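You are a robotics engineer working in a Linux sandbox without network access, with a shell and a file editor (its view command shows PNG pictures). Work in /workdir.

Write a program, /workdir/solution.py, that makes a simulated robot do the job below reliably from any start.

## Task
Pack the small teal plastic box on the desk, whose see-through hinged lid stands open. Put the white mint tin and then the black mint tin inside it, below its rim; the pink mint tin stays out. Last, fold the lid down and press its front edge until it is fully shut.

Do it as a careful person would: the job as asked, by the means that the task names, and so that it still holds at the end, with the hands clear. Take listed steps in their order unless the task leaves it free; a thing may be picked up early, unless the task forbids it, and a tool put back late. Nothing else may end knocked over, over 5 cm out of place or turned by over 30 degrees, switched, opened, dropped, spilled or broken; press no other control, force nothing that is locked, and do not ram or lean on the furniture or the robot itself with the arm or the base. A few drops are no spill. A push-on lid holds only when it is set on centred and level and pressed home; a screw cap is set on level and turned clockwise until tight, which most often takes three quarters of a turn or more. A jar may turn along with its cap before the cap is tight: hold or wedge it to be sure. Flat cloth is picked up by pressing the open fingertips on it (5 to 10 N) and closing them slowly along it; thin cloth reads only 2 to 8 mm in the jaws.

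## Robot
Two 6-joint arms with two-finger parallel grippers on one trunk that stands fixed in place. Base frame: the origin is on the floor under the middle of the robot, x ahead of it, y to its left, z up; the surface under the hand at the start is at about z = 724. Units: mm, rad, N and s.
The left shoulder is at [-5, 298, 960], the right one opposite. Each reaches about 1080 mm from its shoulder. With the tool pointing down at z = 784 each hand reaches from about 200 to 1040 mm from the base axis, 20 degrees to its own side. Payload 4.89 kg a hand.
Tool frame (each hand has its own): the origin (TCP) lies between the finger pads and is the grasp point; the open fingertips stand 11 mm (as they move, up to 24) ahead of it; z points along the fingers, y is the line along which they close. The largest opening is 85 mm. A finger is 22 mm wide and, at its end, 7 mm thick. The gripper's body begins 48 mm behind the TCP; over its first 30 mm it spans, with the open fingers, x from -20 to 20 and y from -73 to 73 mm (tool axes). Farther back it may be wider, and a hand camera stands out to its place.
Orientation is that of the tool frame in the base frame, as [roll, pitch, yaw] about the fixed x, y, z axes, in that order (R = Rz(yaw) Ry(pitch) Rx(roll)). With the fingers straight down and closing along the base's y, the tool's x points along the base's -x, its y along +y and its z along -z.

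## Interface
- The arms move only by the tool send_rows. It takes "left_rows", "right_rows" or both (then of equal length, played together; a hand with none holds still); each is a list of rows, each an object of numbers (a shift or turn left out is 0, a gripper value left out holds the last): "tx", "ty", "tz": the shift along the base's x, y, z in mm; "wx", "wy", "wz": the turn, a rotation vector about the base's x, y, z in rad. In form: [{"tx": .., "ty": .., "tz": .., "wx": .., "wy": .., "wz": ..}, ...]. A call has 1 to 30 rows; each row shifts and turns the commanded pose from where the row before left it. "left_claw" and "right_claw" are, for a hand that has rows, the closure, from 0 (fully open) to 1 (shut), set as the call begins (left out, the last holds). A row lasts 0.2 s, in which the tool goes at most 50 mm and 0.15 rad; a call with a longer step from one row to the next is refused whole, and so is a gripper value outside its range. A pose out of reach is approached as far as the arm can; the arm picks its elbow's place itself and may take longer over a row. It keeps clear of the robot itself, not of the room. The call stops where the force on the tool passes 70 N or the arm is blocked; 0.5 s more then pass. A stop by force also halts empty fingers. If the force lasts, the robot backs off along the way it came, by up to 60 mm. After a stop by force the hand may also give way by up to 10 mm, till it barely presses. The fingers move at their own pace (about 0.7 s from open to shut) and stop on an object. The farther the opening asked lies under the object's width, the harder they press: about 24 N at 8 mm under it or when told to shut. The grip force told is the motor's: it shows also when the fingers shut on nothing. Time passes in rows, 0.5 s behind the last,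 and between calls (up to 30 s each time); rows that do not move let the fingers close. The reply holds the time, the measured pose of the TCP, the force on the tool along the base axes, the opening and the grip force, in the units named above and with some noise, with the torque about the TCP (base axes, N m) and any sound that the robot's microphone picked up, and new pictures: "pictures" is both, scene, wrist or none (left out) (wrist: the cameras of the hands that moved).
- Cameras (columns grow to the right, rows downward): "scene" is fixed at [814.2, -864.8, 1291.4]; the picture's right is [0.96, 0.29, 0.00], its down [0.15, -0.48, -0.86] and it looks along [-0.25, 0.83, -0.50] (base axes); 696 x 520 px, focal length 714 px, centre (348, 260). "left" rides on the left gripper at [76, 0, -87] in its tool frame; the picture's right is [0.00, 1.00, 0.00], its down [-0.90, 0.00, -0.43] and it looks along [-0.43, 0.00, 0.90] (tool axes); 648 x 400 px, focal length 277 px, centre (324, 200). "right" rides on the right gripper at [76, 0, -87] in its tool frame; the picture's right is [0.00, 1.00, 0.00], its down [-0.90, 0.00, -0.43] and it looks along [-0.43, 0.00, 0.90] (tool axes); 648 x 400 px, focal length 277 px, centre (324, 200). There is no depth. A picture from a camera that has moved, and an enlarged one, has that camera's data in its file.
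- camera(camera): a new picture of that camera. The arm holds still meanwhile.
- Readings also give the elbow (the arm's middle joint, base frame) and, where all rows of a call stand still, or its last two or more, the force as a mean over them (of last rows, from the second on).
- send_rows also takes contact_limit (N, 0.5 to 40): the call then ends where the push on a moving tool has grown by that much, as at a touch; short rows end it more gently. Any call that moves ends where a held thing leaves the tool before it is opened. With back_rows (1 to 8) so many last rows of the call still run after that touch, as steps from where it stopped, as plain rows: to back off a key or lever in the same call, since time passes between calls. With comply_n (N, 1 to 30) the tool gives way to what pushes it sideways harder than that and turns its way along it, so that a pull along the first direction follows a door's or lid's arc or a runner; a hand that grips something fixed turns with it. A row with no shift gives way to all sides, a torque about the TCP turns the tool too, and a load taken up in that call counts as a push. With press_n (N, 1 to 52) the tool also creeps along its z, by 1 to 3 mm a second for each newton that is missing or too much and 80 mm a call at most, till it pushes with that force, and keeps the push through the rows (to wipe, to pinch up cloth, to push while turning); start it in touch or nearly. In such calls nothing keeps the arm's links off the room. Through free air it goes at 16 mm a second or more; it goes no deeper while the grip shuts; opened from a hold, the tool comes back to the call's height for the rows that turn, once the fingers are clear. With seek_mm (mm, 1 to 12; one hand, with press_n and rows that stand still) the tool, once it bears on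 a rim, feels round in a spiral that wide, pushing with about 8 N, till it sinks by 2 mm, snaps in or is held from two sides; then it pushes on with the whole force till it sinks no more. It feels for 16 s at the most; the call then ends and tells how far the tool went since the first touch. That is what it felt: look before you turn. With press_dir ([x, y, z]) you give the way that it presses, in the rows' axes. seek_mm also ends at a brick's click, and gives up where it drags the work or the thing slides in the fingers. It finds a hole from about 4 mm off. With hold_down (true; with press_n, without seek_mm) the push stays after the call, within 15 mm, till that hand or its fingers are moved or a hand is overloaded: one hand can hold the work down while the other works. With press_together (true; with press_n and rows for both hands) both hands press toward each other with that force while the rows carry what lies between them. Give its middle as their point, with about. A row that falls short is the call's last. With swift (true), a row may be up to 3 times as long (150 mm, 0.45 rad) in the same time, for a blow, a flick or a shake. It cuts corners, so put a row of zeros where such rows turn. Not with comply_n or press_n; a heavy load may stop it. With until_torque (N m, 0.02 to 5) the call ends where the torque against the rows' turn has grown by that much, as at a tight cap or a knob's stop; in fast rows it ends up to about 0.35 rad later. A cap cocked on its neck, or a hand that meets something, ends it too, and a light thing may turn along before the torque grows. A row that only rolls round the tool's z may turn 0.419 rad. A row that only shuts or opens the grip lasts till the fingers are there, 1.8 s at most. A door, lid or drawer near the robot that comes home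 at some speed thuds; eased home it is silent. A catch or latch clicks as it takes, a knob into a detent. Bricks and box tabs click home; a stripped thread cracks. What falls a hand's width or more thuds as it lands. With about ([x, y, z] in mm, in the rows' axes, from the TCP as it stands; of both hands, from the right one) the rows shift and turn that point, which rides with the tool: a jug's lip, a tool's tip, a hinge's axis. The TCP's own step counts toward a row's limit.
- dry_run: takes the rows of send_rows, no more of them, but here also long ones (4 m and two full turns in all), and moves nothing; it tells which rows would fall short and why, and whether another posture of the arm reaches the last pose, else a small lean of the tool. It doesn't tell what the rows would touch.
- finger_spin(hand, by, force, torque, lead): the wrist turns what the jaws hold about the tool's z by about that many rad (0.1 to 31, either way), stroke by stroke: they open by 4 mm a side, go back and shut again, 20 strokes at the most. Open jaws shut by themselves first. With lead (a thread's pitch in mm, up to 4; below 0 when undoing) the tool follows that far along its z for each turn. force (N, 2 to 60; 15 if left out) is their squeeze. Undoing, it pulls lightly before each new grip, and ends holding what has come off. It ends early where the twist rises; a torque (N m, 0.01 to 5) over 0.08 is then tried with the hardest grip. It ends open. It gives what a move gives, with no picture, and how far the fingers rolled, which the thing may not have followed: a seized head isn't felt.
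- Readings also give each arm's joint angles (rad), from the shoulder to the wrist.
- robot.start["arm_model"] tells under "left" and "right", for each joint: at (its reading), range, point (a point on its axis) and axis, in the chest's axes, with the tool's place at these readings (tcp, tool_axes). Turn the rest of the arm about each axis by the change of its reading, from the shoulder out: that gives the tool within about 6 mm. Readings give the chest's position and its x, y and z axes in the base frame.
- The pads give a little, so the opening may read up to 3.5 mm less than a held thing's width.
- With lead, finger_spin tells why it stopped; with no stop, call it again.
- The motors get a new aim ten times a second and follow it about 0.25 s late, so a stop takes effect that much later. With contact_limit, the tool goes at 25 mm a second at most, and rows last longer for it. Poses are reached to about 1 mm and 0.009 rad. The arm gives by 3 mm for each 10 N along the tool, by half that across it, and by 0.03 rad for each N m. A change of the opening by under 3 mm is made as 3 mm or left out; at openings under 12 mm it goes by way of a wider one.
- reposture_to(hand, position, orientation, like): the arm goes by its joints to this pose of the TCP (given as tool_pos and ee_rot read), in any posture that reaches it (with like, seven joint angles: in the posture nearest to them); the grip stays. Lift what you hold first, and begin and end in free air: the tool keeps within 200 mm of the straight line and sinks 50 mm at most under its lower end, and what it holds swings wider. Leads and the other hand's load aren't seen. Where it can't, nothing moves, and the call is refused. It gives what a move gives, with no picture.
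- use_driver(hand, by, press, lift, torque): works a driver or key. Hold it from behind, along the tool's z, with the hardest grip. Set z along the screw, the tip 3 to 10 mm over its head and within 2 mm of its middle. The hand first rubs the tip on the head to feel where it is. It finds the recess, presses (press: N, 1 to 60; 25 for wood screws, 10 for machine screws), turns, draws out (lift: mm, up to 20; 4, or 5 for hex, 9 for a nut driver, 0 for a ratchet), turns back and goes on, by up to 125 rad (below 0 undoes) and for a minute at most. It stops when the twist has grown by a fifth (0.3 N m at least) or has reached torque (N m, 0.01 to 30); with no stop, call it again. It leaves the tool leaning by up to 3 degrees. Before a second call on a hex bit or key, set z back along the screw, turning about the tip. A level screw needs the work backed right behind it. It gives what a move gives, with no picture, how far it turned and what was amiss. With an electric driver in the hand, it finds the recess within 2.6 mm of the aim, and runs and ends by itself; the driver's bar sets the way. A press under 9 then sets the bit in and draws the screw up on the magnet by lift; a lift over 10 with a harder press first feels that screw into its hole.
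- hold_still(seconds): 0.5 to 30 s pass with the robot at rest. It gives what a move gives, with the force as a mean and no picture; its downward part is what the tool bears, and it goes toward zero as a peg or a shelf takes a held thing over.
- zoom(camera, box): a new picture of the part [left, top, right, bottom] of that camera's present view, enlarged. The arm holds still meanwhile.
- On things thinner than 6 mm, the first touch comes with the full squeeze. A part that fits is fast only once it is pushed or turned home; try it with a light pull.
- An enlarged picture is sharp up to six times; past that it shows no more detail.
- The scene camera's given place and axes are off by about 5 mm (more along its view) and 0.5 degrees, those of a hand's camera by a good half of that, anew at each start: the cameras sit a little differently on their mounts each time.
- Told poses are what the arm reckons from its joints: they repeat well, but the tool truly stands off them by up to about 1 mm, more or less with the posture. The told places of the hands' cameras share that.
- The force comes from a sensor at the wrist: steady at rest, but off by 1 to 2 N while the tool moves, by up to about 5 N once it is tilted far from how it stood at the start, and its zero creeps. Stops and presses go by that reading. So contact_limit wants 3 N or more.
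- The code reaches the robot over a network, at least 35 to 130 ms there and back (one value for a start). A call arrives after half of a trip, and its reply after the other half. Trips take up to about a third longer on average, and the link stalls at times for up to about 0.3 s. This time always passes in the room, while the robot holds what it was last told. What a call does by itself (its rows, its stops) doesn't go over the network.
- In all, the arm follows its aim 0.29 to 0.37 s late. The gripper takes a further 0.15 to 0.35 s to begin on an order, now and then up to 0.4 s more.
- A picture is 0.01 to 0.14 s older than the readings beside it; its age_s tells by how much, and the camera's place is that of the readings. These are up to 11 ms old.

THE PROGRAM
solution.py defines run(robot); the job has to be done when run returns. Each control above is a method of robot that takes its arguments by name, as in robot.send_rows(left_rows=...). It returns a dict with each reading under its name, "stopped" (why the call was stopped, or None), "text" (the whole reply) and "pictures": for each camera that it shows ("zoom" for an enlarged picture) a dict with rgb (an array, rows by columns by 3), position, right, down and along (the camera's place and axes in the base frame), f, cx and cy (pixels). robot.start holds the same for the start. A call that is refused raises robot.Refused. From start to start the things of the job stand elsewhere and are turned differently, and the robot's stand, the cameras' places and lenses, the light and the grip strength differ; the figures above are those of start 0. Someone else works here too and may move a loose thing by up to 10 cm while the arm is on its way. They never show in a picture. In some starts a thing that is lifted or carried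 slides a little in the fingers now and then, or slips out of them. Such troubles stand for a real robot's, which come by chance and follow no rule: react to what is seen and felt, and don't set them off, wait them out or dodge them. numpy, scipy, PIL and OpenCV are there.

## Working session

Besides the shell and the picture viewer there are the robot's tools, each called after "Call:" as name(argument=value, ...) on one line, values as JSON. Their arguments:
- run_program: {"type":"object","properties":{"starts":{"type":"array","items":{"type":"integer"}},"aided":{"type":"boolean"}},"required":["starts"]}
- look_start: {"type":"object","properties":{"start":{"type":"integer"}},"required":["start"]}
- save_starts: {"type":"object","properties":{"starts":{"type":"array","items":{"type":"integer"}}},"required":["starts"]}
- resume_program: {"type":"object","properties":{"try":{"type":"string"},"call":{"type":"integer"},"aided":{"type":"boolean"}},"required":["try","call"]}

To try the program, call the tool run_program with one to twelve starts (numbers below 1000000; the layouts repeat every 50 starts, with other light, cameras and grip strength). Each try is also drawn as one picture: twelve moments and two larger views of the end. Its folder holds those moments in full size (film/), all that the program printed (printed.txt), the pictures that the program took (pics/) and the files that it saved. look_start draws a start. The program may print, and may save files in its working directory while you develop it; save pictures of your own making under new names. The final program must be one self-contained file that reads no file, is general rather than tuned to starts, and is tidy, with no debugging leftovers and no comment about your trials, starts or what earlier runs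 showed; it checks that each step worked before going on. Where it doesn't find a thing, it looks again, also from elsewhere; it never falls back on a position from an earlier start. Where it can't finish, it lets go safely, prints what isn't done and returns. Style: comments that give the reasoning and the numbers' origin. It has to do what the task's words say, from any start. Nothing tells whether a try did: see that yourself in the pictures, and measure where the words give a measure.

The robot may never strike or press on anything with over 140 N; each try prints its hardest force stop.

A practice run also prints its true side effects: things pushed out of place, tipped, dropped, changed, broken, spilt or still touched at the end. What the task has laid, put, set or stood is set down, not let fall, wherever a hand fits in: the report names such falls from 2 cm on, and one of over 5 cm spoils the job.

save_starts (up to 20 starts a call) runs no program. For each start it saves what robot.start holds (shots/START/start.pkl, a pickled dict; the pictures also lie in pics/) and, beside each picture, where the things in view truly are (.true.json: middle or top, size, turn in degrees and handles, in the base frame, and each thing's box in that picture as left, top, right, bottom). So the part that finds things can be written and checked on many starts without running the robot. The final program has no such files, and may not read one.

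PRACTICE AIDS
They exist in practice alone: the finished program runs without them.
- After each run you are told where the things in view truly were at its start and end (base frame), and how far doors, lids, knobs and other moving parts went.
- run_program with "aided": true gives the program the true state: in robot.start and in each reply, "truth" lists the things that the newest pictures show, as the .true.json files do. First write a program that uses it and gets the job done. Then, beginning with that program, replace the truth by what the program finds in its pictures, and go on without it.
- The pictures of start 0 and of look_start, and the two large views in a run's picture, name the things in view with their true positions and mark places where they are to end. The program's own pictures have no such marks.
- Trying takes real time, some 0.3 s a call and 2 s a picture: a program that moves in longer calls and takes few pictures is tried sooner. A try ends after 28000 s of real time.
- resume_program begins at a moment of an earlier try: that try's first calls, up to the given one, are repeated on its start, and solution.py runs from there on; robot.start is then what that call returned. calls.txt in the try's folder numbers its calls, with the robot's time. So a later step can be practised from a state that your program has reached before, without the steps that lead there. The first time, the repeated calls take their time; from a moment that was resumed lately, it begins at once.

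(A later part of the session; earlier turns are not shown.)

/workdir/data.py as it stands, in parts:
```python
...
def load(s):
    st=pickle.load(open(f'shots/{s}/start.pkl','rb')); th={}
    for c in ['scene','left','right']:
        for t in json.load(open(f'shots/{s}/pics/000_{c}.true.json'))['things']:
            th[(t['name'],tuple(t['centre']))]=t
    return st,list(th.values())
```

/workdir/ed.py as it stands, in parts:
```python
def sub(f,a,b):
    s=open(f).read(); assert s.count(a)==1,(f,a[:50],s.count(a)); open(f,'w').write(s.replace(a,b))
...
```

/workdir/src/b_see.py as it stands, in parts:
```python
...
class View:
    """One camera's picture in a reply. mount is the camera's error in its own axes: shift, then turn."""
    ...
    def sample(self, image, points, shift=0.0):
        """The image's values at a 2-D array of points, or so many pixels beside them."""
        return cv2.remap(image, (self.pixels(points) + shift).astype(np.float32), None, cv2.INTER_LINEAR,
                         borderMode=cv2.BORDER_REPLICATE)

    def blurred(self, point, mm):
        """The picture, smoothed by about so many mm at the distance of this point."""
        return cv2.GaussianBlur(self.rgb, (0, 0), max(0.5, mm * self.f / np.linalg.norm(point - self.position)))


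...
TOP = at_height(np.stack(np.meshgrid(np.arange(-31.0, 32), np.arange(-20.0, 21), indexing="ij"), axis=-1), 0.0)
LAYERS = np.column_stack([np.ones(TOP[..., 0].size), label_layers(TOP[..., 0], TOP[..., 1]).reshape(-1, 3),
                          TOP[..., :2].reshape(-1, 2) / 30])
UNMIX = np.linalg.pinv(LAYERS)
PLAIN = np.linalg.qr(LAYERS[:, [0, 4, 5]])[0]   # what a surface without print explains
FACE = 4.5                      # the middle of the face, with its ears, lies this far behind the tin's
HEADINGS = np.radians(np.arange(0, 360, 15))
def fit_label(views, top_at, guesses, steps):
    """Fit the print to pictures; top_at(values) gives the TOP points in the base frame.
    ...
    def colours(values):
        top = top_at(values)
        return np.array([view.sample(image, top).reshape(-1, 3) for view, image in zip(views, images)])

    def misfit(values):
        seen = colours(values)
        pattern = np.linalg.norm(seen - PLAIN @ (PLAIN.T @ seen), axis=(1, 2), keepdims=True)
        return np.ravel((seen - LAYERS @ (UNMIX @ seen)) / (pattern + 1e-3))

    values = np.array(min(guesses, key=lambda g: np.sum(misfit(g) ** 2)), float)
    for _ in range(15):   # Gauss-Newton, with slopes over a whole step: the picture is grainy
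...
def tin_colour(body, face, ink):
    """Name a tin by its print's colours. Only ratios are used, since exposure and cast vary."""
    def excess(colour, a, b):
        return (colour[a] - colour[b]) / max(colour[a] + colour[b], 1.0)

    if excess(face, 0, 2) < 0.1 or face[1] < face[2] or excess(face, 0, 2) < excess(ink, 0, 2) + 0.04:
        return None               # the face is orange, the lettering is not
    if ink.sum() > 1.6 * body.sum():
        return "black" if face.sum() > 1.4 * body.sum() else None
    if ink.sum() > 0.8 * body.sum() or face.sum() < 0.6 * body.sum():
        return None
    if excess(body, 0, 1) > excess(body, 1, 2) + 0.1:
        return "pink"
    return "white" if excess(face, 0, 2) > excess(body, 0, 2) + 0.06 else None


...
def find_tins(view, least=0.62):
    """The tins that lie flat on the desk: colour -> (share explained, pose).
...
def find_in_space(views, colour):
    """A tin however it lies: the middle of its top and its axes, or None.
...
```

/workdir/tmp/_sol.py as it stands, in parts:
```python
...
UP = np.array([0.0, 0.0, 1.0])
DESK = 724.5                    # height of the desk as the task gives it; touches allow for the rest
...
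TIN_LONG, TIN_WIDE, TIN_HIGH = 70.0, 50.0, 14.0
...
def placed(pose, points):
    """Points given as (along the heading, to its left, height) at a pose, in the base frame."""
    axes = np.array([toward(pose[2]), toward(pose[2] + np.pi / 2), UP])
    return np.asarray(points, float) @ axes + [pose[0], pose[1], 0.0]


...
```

```bash
cd /workdir && cat src/e_job.py
```

```text
# ---------------------------------------------------------------- the job

# Hand poses from which the pictures cover the desk, every part of it from several sides.
OUTLOOKS = np.array([(720, -330, np.pi / 2), (680, -330, np.pi), (720, -230, -np.pi / 2),
                     (720, 40, -np.pi / 2), (680, 80, np.pi), (720, -20, np.pi / 2)])
FORWARD = 4.0                   # the tins go this far in front of the box's middle, away from the lid


class Grip(NamedTuple):
    """A way to take a tin: the hand's heading from the tin's, how far off its middle, how wide open."""
    hand: Hand
    turn: float
    ahead: float
    spare: float
    lean: float

    def half_size(self):
        """Of the tin, toward the camera and between the fingers."""
        return np.array([TIN_WIDE, TIN_LONG] if abs(np.sin(self.turn)) > 0.5 else [TIN_LONG, TIN_WIDE]) / 2

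    def width(self):
        return 2 * self.half_size()[1]

    def hand_at(self, tins):
        heading = tins[..., 2] + self.turn
        return np.stack([tins[..., 0] + self.ahead * np.cos(heading), tins[..., 1] + self.ahead * np.sin(heading), heading], axis=-1)

    def possible(self, tins, tops):
        """Whether the open hand gets down round tins at these poses, within its reach and its wrist's range."""
        poses = self.hand_at(tins)
        return (self.hand.reaches(poses, self.lean) & (abs(wrap(poses[..., 2] - self.hand.rest_heading(poses))) < 3.0)
                & (lowest(poses, hand_points(self.width() + self.spare, self.lean), tops) < GRIP_Z))


class Job:
    def __init__(self, robot):
        self.robot = robot
        self.right, self.left = Hand(robot, "right"), Hand(robot, "left")
        self.right.other, self.left.other = self.left, self.right
        self.mounts = dict.fromkeys(CAMERAS, np.zeros(6))
        self.sightings = []
        self.tins = {}          # colour -> pose, of those that lie on the desk
        self.packed = []
        self.box = self.clutter = self.room = self.unknown = None
        self.lost = True        # the next round has to begin with a survey
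        self.doubt = None       # where the tin was last let go of or missed
        self.blocked = []       # hand poses at which the hand met something unseen

    # ---- knowing where things are

    def picture(self, camera):
        return View(self.robot.camera(camera=camera), camera, self.mounts[camera])

    def look_from(self, pose):
        """A picture from the open right hand at this pose, or as near to it as the arm reaches."""
        hand = self.right
        inward = np.append(hand.shoulder - pose[:2], 0) / 100
        hand.travel(next(pose + k * inward for k in range(100) if hand.reaches(pose + k * inward)), opening=85)
        return self.picture("right")

    def over_box(self, pose):
        """Whether a tin's middle lies within the box's walls."""
        return self.box is not None and np.all(abs(offset(self.box, pose)) < [BOX_WIDE / 2, BOX_LONG / 2])

    def note_tins(self, views, without=None, **options):
        """Take in the tins that these pictures show on the desk; returns their colours."""
        found = sorted(((share, view, colour, view.pixels(placed(pose, MARKS))) for view in views
                        for colour, (share, pose) in find_tins(view, **options).items()
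                        if colour != without and not self.over_box(pose)),
                       key=lambda sighting: sighting[0])
        self.sightings += [sighting[1:] for sighting in found]
        self.mounts = calibrate(self.sightings)
        for view in views:
            view.set_mount(self.mounts[view.camera])
        for _, view, colour, pixels in found:   # the clearest sighting comes last and stays
            self.tins[colour] = marked_pose(view, pixels)
        return {sighting[2] for sighting in found}

    def survey(self):
        """Look over the whole desk, and find the tins, the box, its lid and what stands in the way."""
        first = self.clutter is None
        views = [View(self.robot.start, camera, self.mounts[camera]) for camera in CAMERAS if first]
        views += [self.look_from(pose) for pose in OUTLOOKS]
        self.tins = {}
        self.note_tins(views)
        box = fit_box(views[-len(OUTLOOKS):], self.box)
        if box is None:
            raise Trouble("the teal box isn't seen")
        # From 190 beyond a long wall, the camera sees the inside through the lid if that stands on
        # its side. It also looks into the gap between the box and whatever stands there.
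        sides = [shifted(box, turn=turn) for turn in (0, np.pi)]
        views += [self.look_from(shifted(side, 114)) for side in sides]
        close = views[-len(OUTLOOKS) - 2:]
        self.box = box if self.packed else max(sides, key=lambda side: lid_evidence(close, side))
        self.lid_votes = [round(lid_evidence(close, side)) for side in sides]
        self.follow_box([self.look_from(shifted(self.box, -35))])   # the camera is then over the front wall
        if first:
            self.map_desk(views)
        self.lost = False

    def map_desk(self, views):
        """Map the bare desk, the tall things, and the rest that isn't box or tin, such as the mouse."""
        things = np.array([self.box, *self.tins.values()])
        self.room = find_room(views[len(CAMERAS):], things)
        self.clutter = find_clutter(views, self.room)
        halo = [105] + [70] * len(self.tins)   # how far round their middles the desk doesn't look bare
        self.unknown = ((self.room == 0) & (GRID[..., 0] > front_edge(self.room) + 25)
                        & np.all(np.linalg.norm(GRID[:, :, None] - things[:, :2], axis=-1) > halo, axis=-1))

    def follow_box(self, views):
        """Bring the box's pose up to date: it is light and may have been pushed or moved."""
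        box = fit_box(views, self.box)
        if box is None:
            self.lost = True
            raise Trouble("the box isn't seen where it stood")
        self.box = box

    def check_box(self):
        """The hand's camera can't see the box from the tin. The arm may hide teal from the fixed one, but not add any."""
        view = self.picture("scene")
        gaps = outside_box(view, teal_outline(view), self.box)
        self.check_info = len(gaps), np.sum((gaps > 8) & (gaps < 80)), gaps.max(initial=0).round(1)
        if np.sum((gaps > 8) & (gaps < 80)) > 25:   # 8 pixels are 11 mm there
            self.lost = True
            raise Trouble("the box has been moved")

    def tops(self, margin, without=None):
        """A map of how high things stand, each widened by margin."""
        tops = np.where(self.clutter, TALL, 0).astype(np.float32)
        lid = lid_points(LID_OPEN, np.arange(0, LID_LONG + 1)[:, None], np.arange(-BOX_LONG / 2, BOX_LONG / 2 + 1))
        walls = [outline(BOX_WIDE / 2 - inset, BOX_LONG / 2 - inset, RIM, step=1) for inset in range(0, 32, 2)]
        things = [placed(self.box, np.concatenate([lid.reshape(-1, 3), *walls]))]
        things += [placed(pose, outline(TIN_LONG / 2, TIN_WIDE / 2, DESK + TIN_HIGH, step=1))
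                   for colour, pose in self.tins.items() if colour != without]
        x, y, z = np.concatenate(things).T
        np.maximum.at(tops, cells(x, y), z)
        return cv2.dilate(tops, cv2.getStructuringElement(cv2.MORPH_ELLIPSE, (2 * round(margin / CELL) + 1,) * 2))

    def examine(self, colour):
        """Look at the doubtful place from four sides. Returns whether the tin lies flat in the box.

        One that lies flat on the desk is noted; one that leans on something is nudged flat.
        """
        x, y = self.doubt[:2]
        views = [self.look_from(np.array([x + 70 * ahead, y - 26 * side, side * np.pi / 2]))   # cameras at 70, 50 from it
                 for ahead, side in ((1, 1), (-1, 1), (-1, -1), (1, -1))]
        if np.hypot(*offset(self.box, self.doubt)) < 130:
            self.follow_box(views)
        self.tins.pop(colour, None)
        found = find_in_space(views, colour)
        if found is None:
            self.survey()
            self.doubt = self.tins.get(colour, self.box)
            raise Trouble(f"the {colour} tin isn't seen where it was last")
        top, axes = found
        self.examine_info = top.round(1).tolist(), offset(self.box, top).round().tolist(), round(np.degrees(np.arccos(axes[2, 2]))), find_in_space.info
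        inside = self.over_box(top)
        level = DESK + TIN_HIGH + inside * (BOX_WALL + TIN_HIGH * len(self.packed))
        flat = axes[2, 2] > np.cos(np.radians(9)) and top[2] < level + 4.5   # an end on another tin makes 12 degrees and 7 mm
        self.note_tins(views, without=None if flat else colour)
        if not flat:
            self.nudge(colour, top)
        elif not inside:
            self.doubt = None
            self.tins.setdefault(colour, np.array([*top[:2], np.arctan2(axes[0, 1], axes[0, 0])]))
        return flat and inside

    # ---- handling a tin

    def packing_grips(self):
        return [Grip(self.right, turn, 0.0, spare, LEAN) for spare in (11, 6) for turn in (np.pi / 2, -np.pi / 2)]

    def choose(self, grips, colour):
        """Of the grips that keep farthest off other things, the first; None if none is possible."""
        tin = self.tins[colour]
        grips = [grip for grip in grips if not any(np.hypot(*(grip.hand_at(tin) - pose)[:2]) < 15
                                                   and abs(wrap(grip.hand_at(tin)[2] - pose[2])) < 0.3 for pose in self.blocked)]
        for margin in (14, 8, 4):
            tops = self.tops(margin, colour)
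            for grip in grips:
                if grip.possible(tin, tops):
                    return grip
        return None

    def pick(self, colour, grip):
        hand = grip.hand

        def confirm(tolerance):
            """Someone may move the tin while the hand is on its way."""
            before = self.tins.pop(colour)
            if colour not in self.note_tins([self.picture(hand.side)], least=0.5):
                raise Trouble(f"the {colour} tin is no longer where it lay")
            if np.linalg.norm([*(self.tins[colour] - before)[:2], 40 * wrap(self.tins[colour][2] - before[2])]) > tolerance:
                raise Trouble(f"the {colour} tin lies elsewhere than thought")

        hand.travel(grip.hand_at(self.tins[colour]), DESK + 100, grip.lean, opening=grip.width() + grip.spare)
        confirm(7.0)
        pose = hand.unwound(grip.hand_at(self.tins[colour]))
        hand.go((*pose, DESK + 80, grip.lean))
        # The deeper the grip, the surer; so the tips feel for the desk. They reach out as they shut,
        # from 12 at an opening of 83 by about 1 for each 4 mm.
        tips = 12 + (83 - hand.width()) / 3.6
        touched = hand.touch(DESK + tips - 5)
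        if touched > DESK + tips + 7:
            self.blocked.append(pose)
            raise Trouble(f"the hand met something on its way down to the {colour} tin")
        hand.go(hand.above(touched + grip.spare / 3.6 + 2))
        self.check_box()
        confirm(4.0)
        hand.set_opening(grip.width() - 12)   # the full squeeze, and an empty grip reads clearly less
        hand.hang = hand.state()[3] - DESK
        del self.tins[colour]
        if abs(hand.width() - grip.width()) > 4:
            raise Trouble(f"the grip on the {colour} tin reads {hand.width():.0f} mm")

    def carry(self, grip, goal):
        """Take the held tin to a hand pose, 25 over the desk and 11 over whatever it crosses.

        A tin that slips should not fall far, nor miss the desk: the way round a thing is preferred
        to the way over it, and the way over the desk to the one past its front edge.
        """
        hand = grip.hand
        tin = outline(*grip.half_size(), -hand.hang, step=6) - [grip.ahead, 0, 0]
        points = np.vstack([hand_points(grip.width(), grip.lean), tin])
        tight, wide = (np.maximum(self.tops(margin), self.unknown * (DESK + 45)) for margin in (4, 18))   # a mouse is 40 high
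        low, edge, near = DESK + hand.hang + 25, front_edge(self.room), self.tops(30)

        def need(poses, tops=tight):
            return np.maximum(lowest(poses, points, tops) + 11, low)

        def toll(poses):
            return (1 + ((need(poses) - low) / 14) ** 2 + ((need(poses, wide) - low) / 14) ** 2
                    + 2 * (lowest(poses, tin, near) > DESK) + np.maximum(edge + 35 - poses[..., 0], 0)
                    + 1e4 * ~(hand.reaches(poses, grip.lean) & hand.turns_to(poses)))

        route = with_heights(cheapest_route(hand.aim[:3], hand.unwound(goal), toll), need)
        hand.go(np.column_stack([route, np.full(len(route), grip.lean)]), step=32)
        if not hand.holds(grip.width()):
            raise Trouble("the tin slipped out of the fingers")

    def slide_in_grip(self, view, hand):
        """How far the held tin lies toward the camera from the TCP, and how far its lowest edge hangs below."""
        x, y, heading, z, _ = hand.state()

        def top_at(values, turn, points=TOP):
            ahead, down, tilt = values
            held = Rotation.from_euler("ZY", [0, tilt]).apply(placed((0, 0, turn), points).reshape(-1, 3)).reshape(points.shape)
            return placed((x, y, heading), held + [ahead, 0, z - hand.hang + TIN_HIGH - down])

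        guesses = [(ahead, down, 0) for ahead in (0, -5, 5, -10, 10) for down in (0, 5, 10)]
        fits = [fit_label([view], lambda v: top_at(v, turn), guesses, np.array([1, 1, 0.05])) for turn in (np.pi / 2, -np.pi / 2)]
        (ahead, down, tilt), (share,), _ = max(fits, key=lambda fit: fit[1][0])
        self.slide_info = (round(ahead, 1), round(down, 1), round(np.degrees(tilt), 1), round(share, 2))
        return (ahead, hand.hang + down + TIN_WIDE / 2 * abs(np.sin(tilt))) if share > 0.5 else (0.0, hand.hang)

    def put_in_box(self, grip):
        hand = grip.hand
        floor = DESK + BOX_WALL + TIN_HIGH * len(self.packed)
        goal = shifted(self.box, FORWARD)
        for _ in range(4):
            self.carry(grip, goal)
            view = self.picture(hand.side)
            self.follow_box([view])
            ahead, hang = self.slide_in_grip(view, hand)
            goal = hand.unwound(shifted(self.box, np.clip(FORWARD, -6 - ahead, 6 - ahead)))   # the tin has 9.5 to spare
            if apart(goal, hand.aim[:3]) > 12:
                continue
            over = (*goal, max(hand.aim[3], RIM + hang + 3), grip.lean)
            hand.go(over)
            # The tin can still slide by up to 12 on the way down; the rim would stop it at least 23 too high.
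            if hand.touch(floor + hand.hang - 6) < floor + hang + 13 or not hand.holds(grip.width()):
                hand.set_opening(grip.width() + 4)   # the fingers then span 102 of the 104
                hand.go(hand.above(RIM + 30), step=10)
                return
            hand.go(over, step=10)
        self.lost = True
        raise Trouble("the tin doesn't go down into the box")

    def put_on_desk(self, grip, tin):
        hand = grip.hand
        self.carry(grip, grip.hand_at(tin))
        if not -6 < hand.touch(DESK + hand.hang - 9) - DESK - hand.hang < 16 and hand.holds(grip.width()):
            raise Trouble("the tin doesn't come to rest at the desk's height")
        hand.set_opening(grip.width() + grip.spare)
        hand.rise()

    def free_place(self, colour, grip):
        """A pose near by where this grip can set the tin down and the right hand can take it for the box."""
        spots = GRID[::8, ::8][self.room[::8, ::8] > 48]   # a tin's corners lie 43 from its middle
        tins = np.array([(*spot, turn) for spot in spots for turn in np.radians(np.arange(0, 360, 30))]).reshape(-1, 3)
        tins = tins[self.right.reaches(tins, spare=30)]
        for margin in (30, 18):
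            tops = self.tops(margin, colour)
            good = grip.possible(tins, tops) & np.any([g.possible(tins, tops) for g in self.packing_grips()], axis=0)
            if good.any():
                way = tins[good] - self.tins[colour]
                return tins[good][np.argmin(np.hypot(way[:, 0], way[:, 1]) + 40 * abs(wrap(way[:, 2])))]
        raise Trouble(f"there is no free place to set the {colour} tin down for a new grip")

    def plan(self, colour):
        """The grip for a tin, and the place for a new grip if it can't go straight into the box (else None)."""
        tin, goal = self.tins[colour], self.right.unwound(self.box)
        grips = sorted(self.packing_grips(), key=lambda g: (-g.spare, abs(self.right.unwound(g.hand_at(tin)) - goal)[2]))
        if grip := self.choose(grips, colour):
            return grip, None
        # Behind the lid, the hand has to lean away from it or take the tin by its long sides, off the middle.
        grips = [Grip(hand, turn * np.pi / 2, ahead, spare, np.radians(lean))
                 for ahead, lean in ((0, 0), (0, 15), (8, 15), (8, 25)) for spare in (11, 6)
                 for hand in (self.right, self.left) for turn in range(4)]
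        if grip := self.choose(grips, colour):
            return grip, self.free_place(colour, grip)
        return None, None

    def nudge(self, colour, top):
        """Press the shut fingertips on a tin's top and slide it: over the box to its middle, else to where there is room."""
        if self.over_box(top):
            hand, goal = self.right, shifted(self.box, FORWARD)
            start = placed(self.box, [*np.maximum(offset(self.box, top), [FORWARD, -np.inf]), 0])
            heading, lean = self.box[2], LEAN
        else:
            tops = self.tops(4, colour)
            free = ndimage.distance_transform_edt((tops == 0) & ~self.unknown & (GRID[..., 0] > front_edge(self.room)))
            way = max(map(toward, HEADINGS), key=lambda w: sum(free[cells(*(top + far * w)[:2])] for far in (30, 60, 80)))
            start, goal = top + 4 * way, top + 64 * way
            line = np.linspace(start, goal, 5)
            hand = self.right if self.right.reaches(line).all() else self.left

            def clash(stance):
                """How far the hand would have to stay over the tin to clear the rest; on a tie, upright is better."""
                poses = at_height(line + 24 * np.sin(stance[1]) * toward(stance[0]), stance[0])
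                height = max(lowest(poses, hand_points(0, stance[1]), tops).max(), DESK + TIN_HIGH)
                return height + stance[1] + abs(wrap(stance[0] - np.pi)) / 10 + 1000 * (not hand.reaches(poses, stance[1]).all())

            heading, lean = min(product(HEADINGS, np.radians([0, 15, 30])), key=clash)
        start, goal = (hand.unwound(at_height(place + 24 * np.sin(lean) * toward(heading), heading)) for place in (start, goal))
        self.nudge_info = start.round(1).tolist(), goal.round(1).tolist(), round(np.degrees(lean))
        self.doubt = goal
        hand.travel(start, top[2] + 65, lean, opening=0)
        hand.touch(DESK + TIN_HIGH + 18)
        hand.move((*goal[:2], *hand.aim[2:]), step=3, press_n=4.0, press_dir=[0, 0, -1])
        hand.move(hand.above(RIM + 45), step=15)

    def bring(self, colour):
        """Take the tin from the desk into the box or, if it can't be taken for that, to a better place."""
        tin = self.tins[colour]
        grip, place = self.plan(colour)
        if grip is None:
            self.nudge(colour, at_height(tin, DESK + TIN_HIGH))
            return
        try:
            self.pick(colour, grip)
            if place is None:
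                self.put_in_box(grip)
            else:
                self.put_on_desk(grip, place)
        except (Trouble, self.robot.Refused):
            self.let_go(grip, tin)
            raise
        finally:
            self.doubt = self.tins.get(colour, grip.hand.aim)

    def let_go(self, grip, origin):
        """After a trouble: set down what is still held, where it came from if possible."""
        hand = grip.hand
        if hand.holds(grip.width()) and hand.aim[3] > DESK + hand.hang + 10:
            with suppress(Trouble):
                self.put_on_desk(grip, origin)
        if hand.holds(grip.width()):
            hand.touch(DESK + hand.hang - 6)
            hand.set_opening(hand.width() + 5)
        hand.rise()

    def pack(self, colour):
        """Each round starts from what is seen, since a tin may have been moved or have slipped."""
        self.doubt = None
        for _ in range(16):
            try:
                if self.lost or (self.doubt is None and colour not in self.tins):
                    self.survey()
                if self.doubt is not None and self.examine(colour):
                    self.packed.append(colour)
                    return
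                if self.doubt is None and colour in self.tins:
                    self.bring(colour)
            except (Trouble, self.robot.Refused) as trouble:
                print(f"Trying again: {trouble}")
        raise Trouble(f"the {colour} tin could not be put into the box")

    # ---- the lid

    def lid_arc(self):
        """States that take the shut fingers from behind the lid to just over its front edge.

        The tips' leading edge goes round the hinge at 72, so it ends over the front wall, where
        pressing can't tip the box. It starts behind the lid's stop at 110 degrees.
        """
        hand = self.right
        free = CELL * (ndimage.distance_transform_edt(~self.clutter) - ndimage.distance_transform_edt(self.clutter))
        points = hand_points(0, 0.0)
        options = []
        for start, across, turn in product((122, 110), (0, -20, 20, -38, 38), np.radians([0, 30, -30, 60, -60, 90, -90, 135, -135, 180])):
            edge = placed(self.box, lid_points(np.radians(np.linspace(start, 10, 15)), 72, across, face=LID_THICK / 2))
            back = 11 * abs(np.cos(turn)) + 7 * abs(np.sin(turn))   # the shut tips are 22 x 14, 24 below the TCP
            heading = hand.unwound(shifted(self.box, turn=turn))[2]
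            arc = np.array([(x, y, heading, z + 24, 0) for x, y, z in edge - back * toward(self.box[2])])
            swept = np.concatenate([placed(state, points + state[3] * UP) for state in [*arc, arc[-1] - [0, 0, 0, 14, 0]]])
            if np.all(hand.reaches(arc[:, :3], spare=0) & hand.turns_to(arc)):
                options.append((min(free[cells(*swept[swept[:, 2] < TALL, :2].T)].min(), 16), arc))
        self.arc_info = max(o[0] for o in options), max(range(len(options)), key=lambda k: options[k][0])
        if not options:
            raise Trouble("the lid is out of reach")
        return max(options, key=lambda option: option[0])[1]   # the first that passes 16 clear of the clutter

    def press_lid(self):
        hand = self.right
        shut_z = RIM + LID_THICK + 24   # the TCP with the tips on the shut lid
        arc = self.lid_arc()
        hand.travel(arc[0, :3], arc[0, 3] + 35, opening=0)
        hand.go(arc, step=12, contact_limit=10.0)
        resting = hand.touch(shut_z - 5)
        clicked = "click" in hand.reply["text"]
        if resting > shut_z + 8:   # on its catch alone it stands 3 open
            raise Trouble("the lid rests on something")
        for force in (15, 26, 38, 52):   # no harder than the catch needs
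            hand.send([{}] * 6, press_n=force)
            clicked |= "click" in hand.reply["text"]
            if clicked:
                break
        hand.move(hand.above(shut_z + 20), step=10)   # the arm first springs back, so this ends short
        after = hand.touch(shut_z - 5)
        self.lid_info = (resting, after, clicked, force)
        if abs(after - shut_z) > 2.5 or not (clicked or after < resting - 1.5):
            raise Trouble("the lid doesn't stay shut")

    def shut_lid(self):
        hand = self.right
        for _ in range(3):
            try:
                self.press_lid()
                return
            except (Trouble, self.robot.Refused) as trouble:
                print(f"Trying again: {trouble}")
            finally:
                hand.move(hand.above(TRAVEL_Z))
            with suppress(Trouble):   # a lid that is down hides most of the teal
                self.follow_box([self.look_from(shifted(self.box, -35))])
        raise Trouble("the lid could not be shut")


def run(robot):
    job = Job(robot)
    try:
        for colour in ("white", "black"):
            job.pack(colour)
        job.shut_lid()
        print("Done: both tins are in the box and its lid is shut.")
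    except (Trouble, robot.Refused) as trouble:
        print(f"Not done: {trouble}. In the box: {', '.join(job.packed) or 'no tin'}. The lid isn't shut.")
        job.right.move(job.right.above(TRAVEL_Z))
    return job
```

```bash
cd /workdir && cat build.sh && cat dev_tail.py src/dev_tail.py 2>/dev/null; cat dev_drop.py src/dev_drop.py 2>/dev/null; cat ed.py; cat t20.py; cat lg.py; cat t8.py; ls runs
```

```text
#!/bin/bash
cd /workdir; cat src/*.py > solution.py; [ "$1" = final ] || cat dev_tail.py >> solution.py; [ "$1" = drop ] && cat dev_drop.py >> solution.py; python3 -m py_compile solution.py && wc -l solution.py


# ======== development harness (not part of the final program)
import pickle as _pk, traceback as _tb, time as _time
_run = run
_log = open('log.txt', 'w')
def LOG(*a): print(*a, file=_log, flush=True)
class _Proxy:
    def __init__(s, r): s._r = r; s.start = r.start; s.Refused = r.Refused; s.rec = [('start', r.start)]; s.n = 0; s.truth = {}
    def __getattr__(s, name):
        f = getattr(s._r, name)
        def g(**k):
            s.n += 1
            L = f(**k)
            if name == 'camera':
                s.rec.append((s.n, dict(pictures=L['pictures'], truth=L.get('truth'))))
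                LOG(s.n, 'camera', [(t['name'][-3:], t['centre'], t.get('yaw'), t.get('tilt'), t.get('now')) for t in L.get('truth', []) if 'buttons' in t['name'] or 'mint' in t['name']])
            else:
                h = 'right' if 'right_rows' in k else 'left'
                LOG(s.n, h, len(k.get(h + '_rows', [])), {a: round(b, 2) for a, b in k.items() if 'rows' not in a and a != 'press_dir'}, 't', L['clock'], L[h + '_tool_pos'], L[h + '_ee_rot'], 'F', L[h + '_wrist_force'], 'w', L[h + '_gripper_width'], L[h + '_grasp_force'], 'j6', L[h + '_joint angles'][-1],
                    [l[:90] for l in L['text'].split('\n') if not l.startswith(('left', 'right_', 'right joints', 'chest', 'clock'))] or '')
            return L
        return g
def _trace(cls, name, show):
    f = getattr(cls, name)
    def g(self, *a, **k):
        try: r = f(self, *a, **k)
        except Trouble as t: LOG('  !!', name, t); raise
        try: LOG('  ==', name, show(self, r, *a))
        except Exception as e: LOG('  ==', name, 'show failed', e)
        return r
    setattr(cls, name, g)
_p = lambda p: None if p is None else [round(float(p[0]), 1), round(float(p[1]), 1), round(float(np.degrees(wrap(p[2]))), 1)]
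_trace(Job, 'survey', lambda s, r: ('box', _p(s.box), 'lid', s.lid_votes, fit_box.info, {c: (m[:3].round(1).tolist(), np.degrees(m[3:]).round(2).tolist()) for c, m in s.mounts.items()}))
_trace(Job, 'note_tins', lambda s, r, v: (r, {c: _p(p) for c, p in s.tins.items()}))
_trace(Job, 'follow_box', lambda s, r, v: (_p(s.box), [float(x) for x in fit_box.info]))
_trace(Job, 'choose', lambda s, r, g, c: (c, r and (r.hand.side, *np.round(r[1:], 2).tolist())))
_trace(Job, 'slide_in_grip', lambda s, r, *a: [float(x) for x in s.slide_info])
_trace(Job, 'examine', lambda s, r, c: (c, r, s.examine_info))
_trace(Job, 'nudge', lambda s, r, *a: s.nudge_info)
_trace(Job, 'check_box', lambda s, r: s.check_info)
_trace(Job, 'free_place', lambda s, r, *a: _p(r))
_trace(Job, 'lid_arc', lambda s, r: s.arc_info)
_trace(Job, 'press_lid', lambda s, r: s.lid_info)
_init = Job.__init__
_jobs = []
def _i(self, r): _init(self, r); _jobs.append(self)
Job.__init__ = _i
def run(robot):
    p = _Proxy(robot); t0 = _time.process_time()
    try: _run(p)
    except Exception: _tb.print_exc(); LOG(_tb.format_exc())
    j = _jobs[-1]
    LOG('cpu', _time.process_time() - t0)
    _pk.dump(dict(rec=p.rec, clutter=j.clutter, box=j.box, mounts=j.mounts), open('rec.pkl', 'wb'))


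# ======== development only: let each tin fall once near the box's wall, to practise the recovery
_rng = None
_carry = Job.carry
_dropped = set()
def _c(self, grip, goal):
    global _rng
    if _rng is None: _rng = np.random.default_rng(int(abs(self.robot.start['pictures']['scene']['position'][0]) * 10))
    if len(self.packed) in _dropped or np.hypot(*offset(self.box, goal)) > 10: return _carry(self, grip, goal)
    _dropped.add(len(self.packed))
    hand = grip.hand; go = hand.go; d = _rng.uniform(12, 62)
    def cut(route, step):
        hand.go = go
        fine = np.concatenate([np.linspace(a, b, 20) for a, b in zip(route, route[1:])])
        far = np.hypot(*offset(self.box, fine).T); k = np.nonzero(far > d)[0][-1]
        go(np.vstack([route[:k // 20 + 1], fine[k]]), step=step)
        hand.set_opening(85); LOG('  ## dropped at', offset(self.box, fine[k]).round(), round(fine[k, 3]))
    hand.go = cut
    _carry(self, grip, goal)
Job.carry = _c
def sub(f,a,b):
    s=open(f).read(); assert s.count(a)==1,(f,a[:50],s.count(a)); open(f,'w').write(s.replace(a,b))
def between(f,a,b,new):
    s=open(f).read(); i=s.index(a); j=s.index(b,i) if b else len(s); open(f,'w').write(s[:i]+new+s[j:])
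A,B,C,D,E=['/workdir/src/'+n+'.py' for n in ('a_head','b_see','c_box','d_hand','e_job')]
from lib import *; import pickle,time,re
# the leaning tin of 011_start12, and flat ones
R=pickle.load(open('runs/011_start12/rec.pkl','rb')); rec=dict(R['rec']); ns=[n for n in rec if n!='start' and 62<=n<=82]
views=[View(rec[n],'right',R['mounts']['right']) for n in ns]; print(ns,[v.position.round() for v in views])
for c in ('white','black'):
    t=time.time(); f=find_in_space(views,c); print(c,f and (f[0].round(1),f[1][2].round(2),np.degrees(np.arccos(f[1][2,2]))),find_in_space.info,time.time()-t)
import sys,re,ast
# lg.py dir from to : compact log
d,a,b=sys.argv[1],int(sys.argv[2]),int(sys.argv[3]); n=0
for l in open(f'runs/{d}/log.txt'):
    m=re.match(r'(\d+) ',l)
    if m: n=int(m[1])
    if not a<=n<=b: continue
    l=l.rstrip()
    if ' camera [' in l:
        T=ast.literal_eval(l[l.index('['):]); l=f'{n} cam '+' '.join(f"{t[0]}{[round(c) for c in t[1]]}{t[2] if t[2] is not None else t[4]}/{t[3]}" for t in T)
    l=re.sub(r"'stopped in row (\d+) \(\w+ hand\): the (force|held)[^']*'",r'STOP\1\2',l).replace('right','R').replace('contact_limit','cl').replace(', ',',').replace('np.float64','').replace("'",'')
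    if 'note_tins' in l and len(sys.argv)<5: l=l[:l.index('}')+1] if '}' in l else l
    print(l[:200])
from lib import *; import pickle,sys; from mk import grid
d=pickle.load(open(sys.argv[1]+'/rec.pkl','rb')); rec=dict(d['rec'])
ims=[]
for n in map(int,sys.argv[2:]):
    ims.append(list(rec[n]['pictures'].values())[0]['rgb'][:,:,::-1].copy())
m=np.repeat((d['clutter']*255).astype(np.uint8)[...,None],3,2)
th={t['name']:t for n,r in d['rec'] for t in (r.get('truth') or [])}
c=lambda x,y:(int((y-GRID[0,0,1])/2),int((x-GRID[0,0,0])/2))
for n,r in (('drinking bottle',34),('takeaway cup',46),('small card box',50)):
    if n in th: cv2.circle(m,c(*th[n]['centre'][:2]),r//2,(0,0,255),1)
if 'laptop' in th:
    x,y=th['laptop']['centre'][:2]; cv2.rectangle(m,c(x-110,y-160),c(x+110,y+160),(0,0,255),1)
ims.append(m); grid(ims,3,'tmp/a.png')
003_start0
004_start0
005_start0
006_start17
006_start2
006_start21
006_start24
006_start5
006_start9
007_start17
007_start5
007_start9
008_start0
009_start18
009_start23
009_start3
009_start31
010_start14
010_start18
010_start19
010_start23
010_start29
010_start31
010_start33
010_start7
011_start12
011_start17
011_start31
011_start33
011_start37
011_start39
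011_start53
011_start8
```

```bash
cd /workdir && cat lib.py && cat > t21.py <<'EOF'
from lib import *; import pickle,time,re
import lib
R=pickle.load(open('runs/011_start12/rec.pkl','rb')); rec=dict(R['rec']); ns=[n for n in rec if n!='start' and 62<=n<=82]
views=[View(rec[n],'right',R['mounts']['right']) for n in ns]
G=fit_label.__globals__
tc=G['tin_colour']
last=[]
def t(b,f,i):
    r=tc(b,f,i); last.append((b.round(),f.round(),i.round(),r)); return r
G['tin_colour']=t
f=find_in_space(views,'white'); print(f,find_in_space.info); print(last[-3:])
print([ (t['name'],t['centre'],t.get('tilt')) for t in rec[ns[-1]]['truth'] if 'mint' in t['name']])
for l in last:
    if l[3]: print(l)
EOF
python3 t21.py
```

```text
import glob
_src=''.join(open(f).read() for f in sorted(glob.glob('/workdir/src/*.py')))
open('/workdir/tmp/_sol.py','w').write(_src)
exec(compile(_src,'/workdir/tmp/_sol.py','exec'))
None [0.94, 0.91, 0.76, 0.7, 0.69]
[(array([85., 74., 61.]), array([91., 65., 40.]), array([52., 45., 35.]), 'white'), (array([75., 66., 55.]), array([80., 58., 38.]), array([46., 38., 29.]), 'white'), (array([95., 82., 69.]), array([92., 78., 65.]), array([93., 80., 66.]), None)]
[('mint tin', [705.0, -75.0, 751.0], 67), ('mint tin', [804.0, -9.0, 732.0], 0), ('mint tin', [870.0, 100.0, 732.0], 0)]
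(array([96., 57., 64.]), array([99., 75., 50.]), array([28., 19., 18.]), 'pink')
(array([32., 27., 21.]), array([100.,  75.,  50.]), array([10., 10.,  9.]), 'white')
(array([37., 31., 24.]), array([106.,  80.,  54.]), array([11., 11.,  9.]), 'white')
(array([76., 66., 55.]), array([81., 57., 36.]), array([44., 37., 29.]), 'white')
(array([75., 66., 55.]), array([80., 58., 38.]), array([46., 38., 29.]), 'white')
(array([103.,  68.,  65.]), array([110.,  84.,  57.]), array([46., 34., 35.]), 'pink')
(array([30., 27., 23.]), array([106.,  82.,  58.]), array([114., 107.,  95.]), 'black')
(array([108.,  67.,  72.]), array([113.,  85.,  61.]), array([47., 28., 29.]), 'pink')
(array([25., 21., 16.]), array([103.,  78.,  53.]), array([109., 103.,  91.]), 'black')
(array([99., 59., 65.]), array([104.,  78.,  54.]), array([36., 25., 24.]), 'pink')
(array([20., 18., 14.]), array([98., 73., 48.]), array([110., 102.,  88.]), 'black')
(array([102.,  61.,  67.]), array([106.,  79.,  53.]), array([38., 22., 22.]), 'pink')
(array([36., 31., 24.]), array([107.,  80.,  55.]), array([12., 11., 10.]), 'white')
(array([37., 31., 24.]), array([106.,  80.,  54.]), array([11., 11.,  9.]), 'white')
(array([81., 71., 59.]), array([88., 62., 39.]), array([46., 40., 32.]), 'white')
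(array([21., 19., 15.]), array([100.,  75.,  50.]), array([112., 104.,  91.]), 'black')
(array([81., 71., 59.]), array([86., 61., 38.]), array([50., 43., 35.]), 'white')
(array([75., 65., 54.]), array([81., 58., 37.]), array([46., 38., 30.]), 'white')
(array([103.,  62.,  69.]), array([107.,  81.,  55.]), array([31., 21., 20.]), 'pink')
(array([25., 22., 18.]), array([102.,  76.,  52.]), array([114., 106.,  93.]), 'black')
(array([24., 21., 16.]), array([100.,  75.,  50.]), array([107., 100.,  90.]), 'black')
(array([23., 21., 18.]), array([106.,  79.,  53.]), array([110., 101.,  88.]), 'black')
(array([85., 74., 61.]), array([91., 65., 40.]), array([52., 45., 35.]), 'white')
(array([75., 66., 55.]), array([80., 58., 38.]), array([46., 38., 29.]), 'white')
```

```bash
cd /workdir && python3 - <<'EOF'
from ed import *
sub(B,'''        seen = colours(values)
        pattern = np.linalg.norm(seen - PLAIN @ (PLAIN.T @ seen), axis=(1, 2), keepdims=True)
        return np.ravel((seen - LAYERS @ (UNMIX @ seen)) / (pattern + 1e-3))
''','''        seen = colours(values)
        seen += GRAIN   # so that a blank patch counts as unexplained
        pattern = np.linalg.norm(seen - PLAIN @ (PLAIN.T @ seen), axis=(1, 2), keepdims=True)
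        return np.ravel((seen - LAYERS @ (UNMIX @ seen)) / pattern)
''')
sub(B,'''FACE = 4.5 ''','''GRAIN = (-1.0) ** np.arange(len(LAYERS))[:, None]   # one grey level up and down
FACE = 4.5 ''')
sub(B,'''    if ink.sum() > 0.8 * body.sum() or face.sum() < 0.6 * body.sum():''','''    if ink.sum() > 0.8 * body.sum() or not 0.6 < face.sum() / body.sum() < 1.8:''')
EOF
python3 t20.py; ls t*.py; head -c 1500 t3.py
```

```text
[62, 65, 67, 69, 71, 73, 75, 77, 79, 81] [array([ 665.,   39., 1030.]), array([ 718., -256., 1039.]), array([ 606., -332., 1039.]), array([ 721., -304., 1038.]), array([ 721.,  -34., 1039.]), array([ 606.,   79., 1039.]), array([ 718.,   53., 1039.]), array([ 660.,   53., 1038.]), array([ 804., -296., 1038.]), array([661.,  25., 891.])]
white None [0.94, 0.91, 0.76, 0.7, 0.69] 4.288611173629761
black (array([804.2,  -8.9, 738.6]), array([ 0.01, -0.  ,  1.  ]), np.float64(0.3119881653133532)) [0.91, 0.91, 0.93, 0.91, 0.88, 0.91, 0.93, 0.87, 0.89] 4.106112003326416
t1.py
t10.py
t11.py
t12.py
t13.py
t14.py
t15.py
t16.py
t17.py
t18.py
t19.py
t2.py
t20.py
t21.py
t3.py
t4.py
t5.py
t6.py
t8.py
t9.py
from lib import *; from data import load; import time,collections,pickle,glob
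LL=pickle.load(open('tmp/layouts.pkl','rb'))
sh=collections.defaultdict(list); t0=time.time()
def check(tag,v,tins):
    for k,(s,p) in find_tins(v).items():
        e=min(np.hypot(*(p[:2]-t[:2])) for t in tins.values()); t=tins[k]
        ok=np.hypot(*(p[:2]-t[:2]))<25 and abs(wrap(p[2]-t[2]))<.12
        sh[v.camera=='scene',k,ok].append(s)
        if not ok and s>.5: print('false',tag,k,p.round(1),round(s,2),round(e))
for s in range(40):
    st,th=load(s)
    for c in ['scene','left','right']: check((s,c),View(st,c,np.zeros(6)),LL[s]['tins'])
for f in sorted(glob.glob('runs/006*/rec.pkl')):
    s=int(f.split('start')[1].split('/')[0])
    for r in pickle.load(open(f,'rb'))[:4]: check((s,r['tag']),View(dict(pictures=dict(right=r['pic'])),'right',np.zeros(6)),LL[s]['tins'])
for k in sorted(sh): print(k,len(sh[k]),np.percentile(sh[k],[0,5,25,50,100]).round(2))
print((time.time()-t0)/144)
```

```bash
cd /workdir && cat > t21.py <<'EOF'
from lib import *; import pickle,time,re
R=pickle.load(open('runs/011_start12/rec.pkl','rb')); rec=dict(R['rec']); ns=[n for n in rec if n!='start' and 62<=n<=82]
views=[View(rec[n],'right',R['mounts']['right']) for n in ns]
G=fit_label.__globals__
fl=G['fit_label']
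def t(v,*a):
    r=fl(v,*a)
    if len(v)>1: print(r[0].round(2),r[1].round(2),r[2])
    return r
G['fit_label']=t
f=find_in_space(views,'white'); print(f,find_in_space.info)
EOF
python3 t21.py; python3 t8.py runs/011_start12 62 65 71 73 75 77 81
```

```text
[ 6.9824e+02 -7.0600e+01  7.4972e+02  1.6900e+00  4.0000e-02  4.3000e-01] [0.81 0.01 0.34 0.4  0.07 0.44 0.77 0.79 0.37 0.36] white
[ 6.9082e+02 -6.0080e+01  7.7221e+02  1.9100e+00  1.1000e-01 -0.0000e+00] [0.64 0.09 0.92 0.9  0.39 0.76 0.71 0.64 0.37 0.72] None
[ 6.9759e+02 -7.0750e+01  7.4995e+02  1.6100e+00  6.0000e-02  5.9000e-01] [0.82 0.06 0.28 0.32 0.06 0.45 0.81 0.81 0.3  0.36] white
[ 6.9862e+02 -7.0640e+01  7.4928e+02  1.7100e+00  4.0000e-02  4.0000e-01] [0.8  0.01 0.35 0.41 0.07 0.44 0.76 0.78 0.37 0.36] white
[ 6.9073e+02 -5.9900e+01  7.7183e+02  1.9100e+00  1.4000e-01 -1.0000e-02] [0.94 0.91 0.76 0.7  0.69] None
None [0.94, 0.91, 0.76, 0.7, 0.69]
```

View /workdir/tmp/a.png

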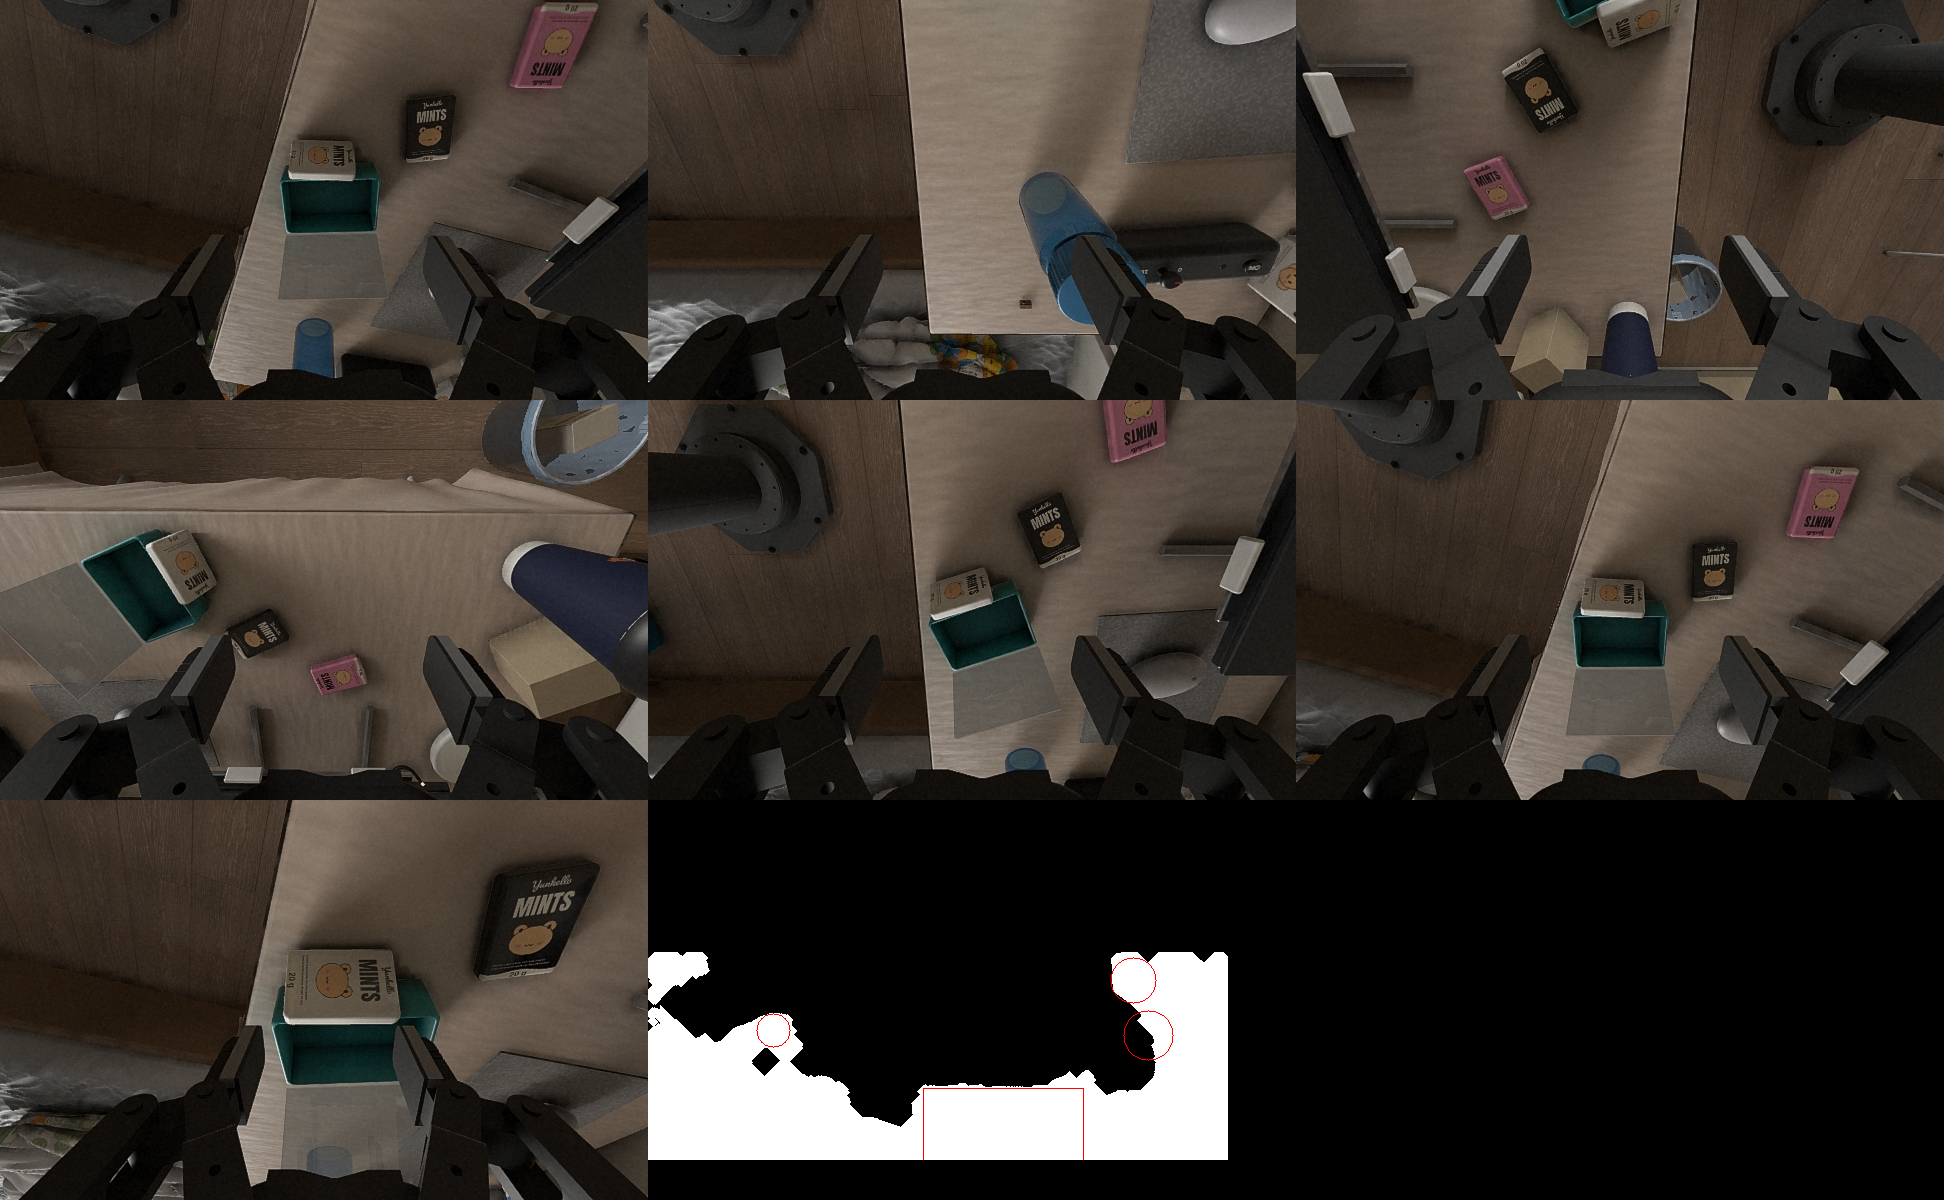

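```bash
cd /workdir && cp -r src tmp/src_v3 && cat > t22.py <<'EOF'
from lib import *; from data import load; import collections,pickle,glob
G=fit_label.__globals__
out=collections.defaultdict(list)
top=TOP+(DESK+TIN_HIGH)*UP
def take(v):
    for k,(s,p) in find_tins(v).items():
        im=v.blurred(placed(p,top).mean(axis=(0,1)),1.1); c=(UNMIX@v.sample(im,placed(p,top)).reshape(-1,3))[:4]
        out[k].append(c)
for f in sorted(glob.glob('runs/01[01]*/rec.pkl')):
    R=pickle.load(open(f,'rb'))
    for n,r in R['rec'][1:12]:
        cam=list(r['pictures'])[0]
        if cam!='scene': take(View(r,cam,R['mounts'][cam]))
for k,c in out.items():
    c=np.array(c); face=(c[:,0]+c[:,1]); sc=face.mean(axis=1)[:,None,None]/100
    c=c/sc; print(k,len(c)); print(np.median(c,axis=0).round()); print(c.std(axis=0).round())
EOF
python3 t22.py; cat data.py | head -30
```

```text
pink 82
[[123.  77.  88.]
 [  5.  22. -16.]
 [-71. -42. -51.]
 [  2.  42.  20.]]
[[4. 1. 5.]
 [1. 1. 2.]
 [9. 5. 7.]
 [3. 4. 3.]]
black 84
[[ 28.  25.  23.]
 [ 99.  75.  49.]
 [118. 117. 112.]
 [105. 101.  94.]]
[[ 8.  8.  7.]
 [ 9.  8.  6.]
 [13. 12. 13.]
 [13. 12. 11.]]
white 89
[[126. 122. 116.]
 [  1. -22. -45.]
 [-75. -73. -71.]
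 [  0.  -1.  -6.]]
[[4. 3. 6.]
 [3. 3. 4.]
 [9. 9. 9.]
 [6. 6. 6.]]
import json,pickle,numpy as np
def load(s):
    st=pickle.load(open(f'shots/{s}/start.pkl','rb')); th={}
    for c in ['scene','left','right']:
        for t in json.load(open(f'shots/{s}/pics/000_{c}.true.json'))['things']:
            th[(t['name'],tuple(t['centre']))]=t
    return st,list(th.values())
```

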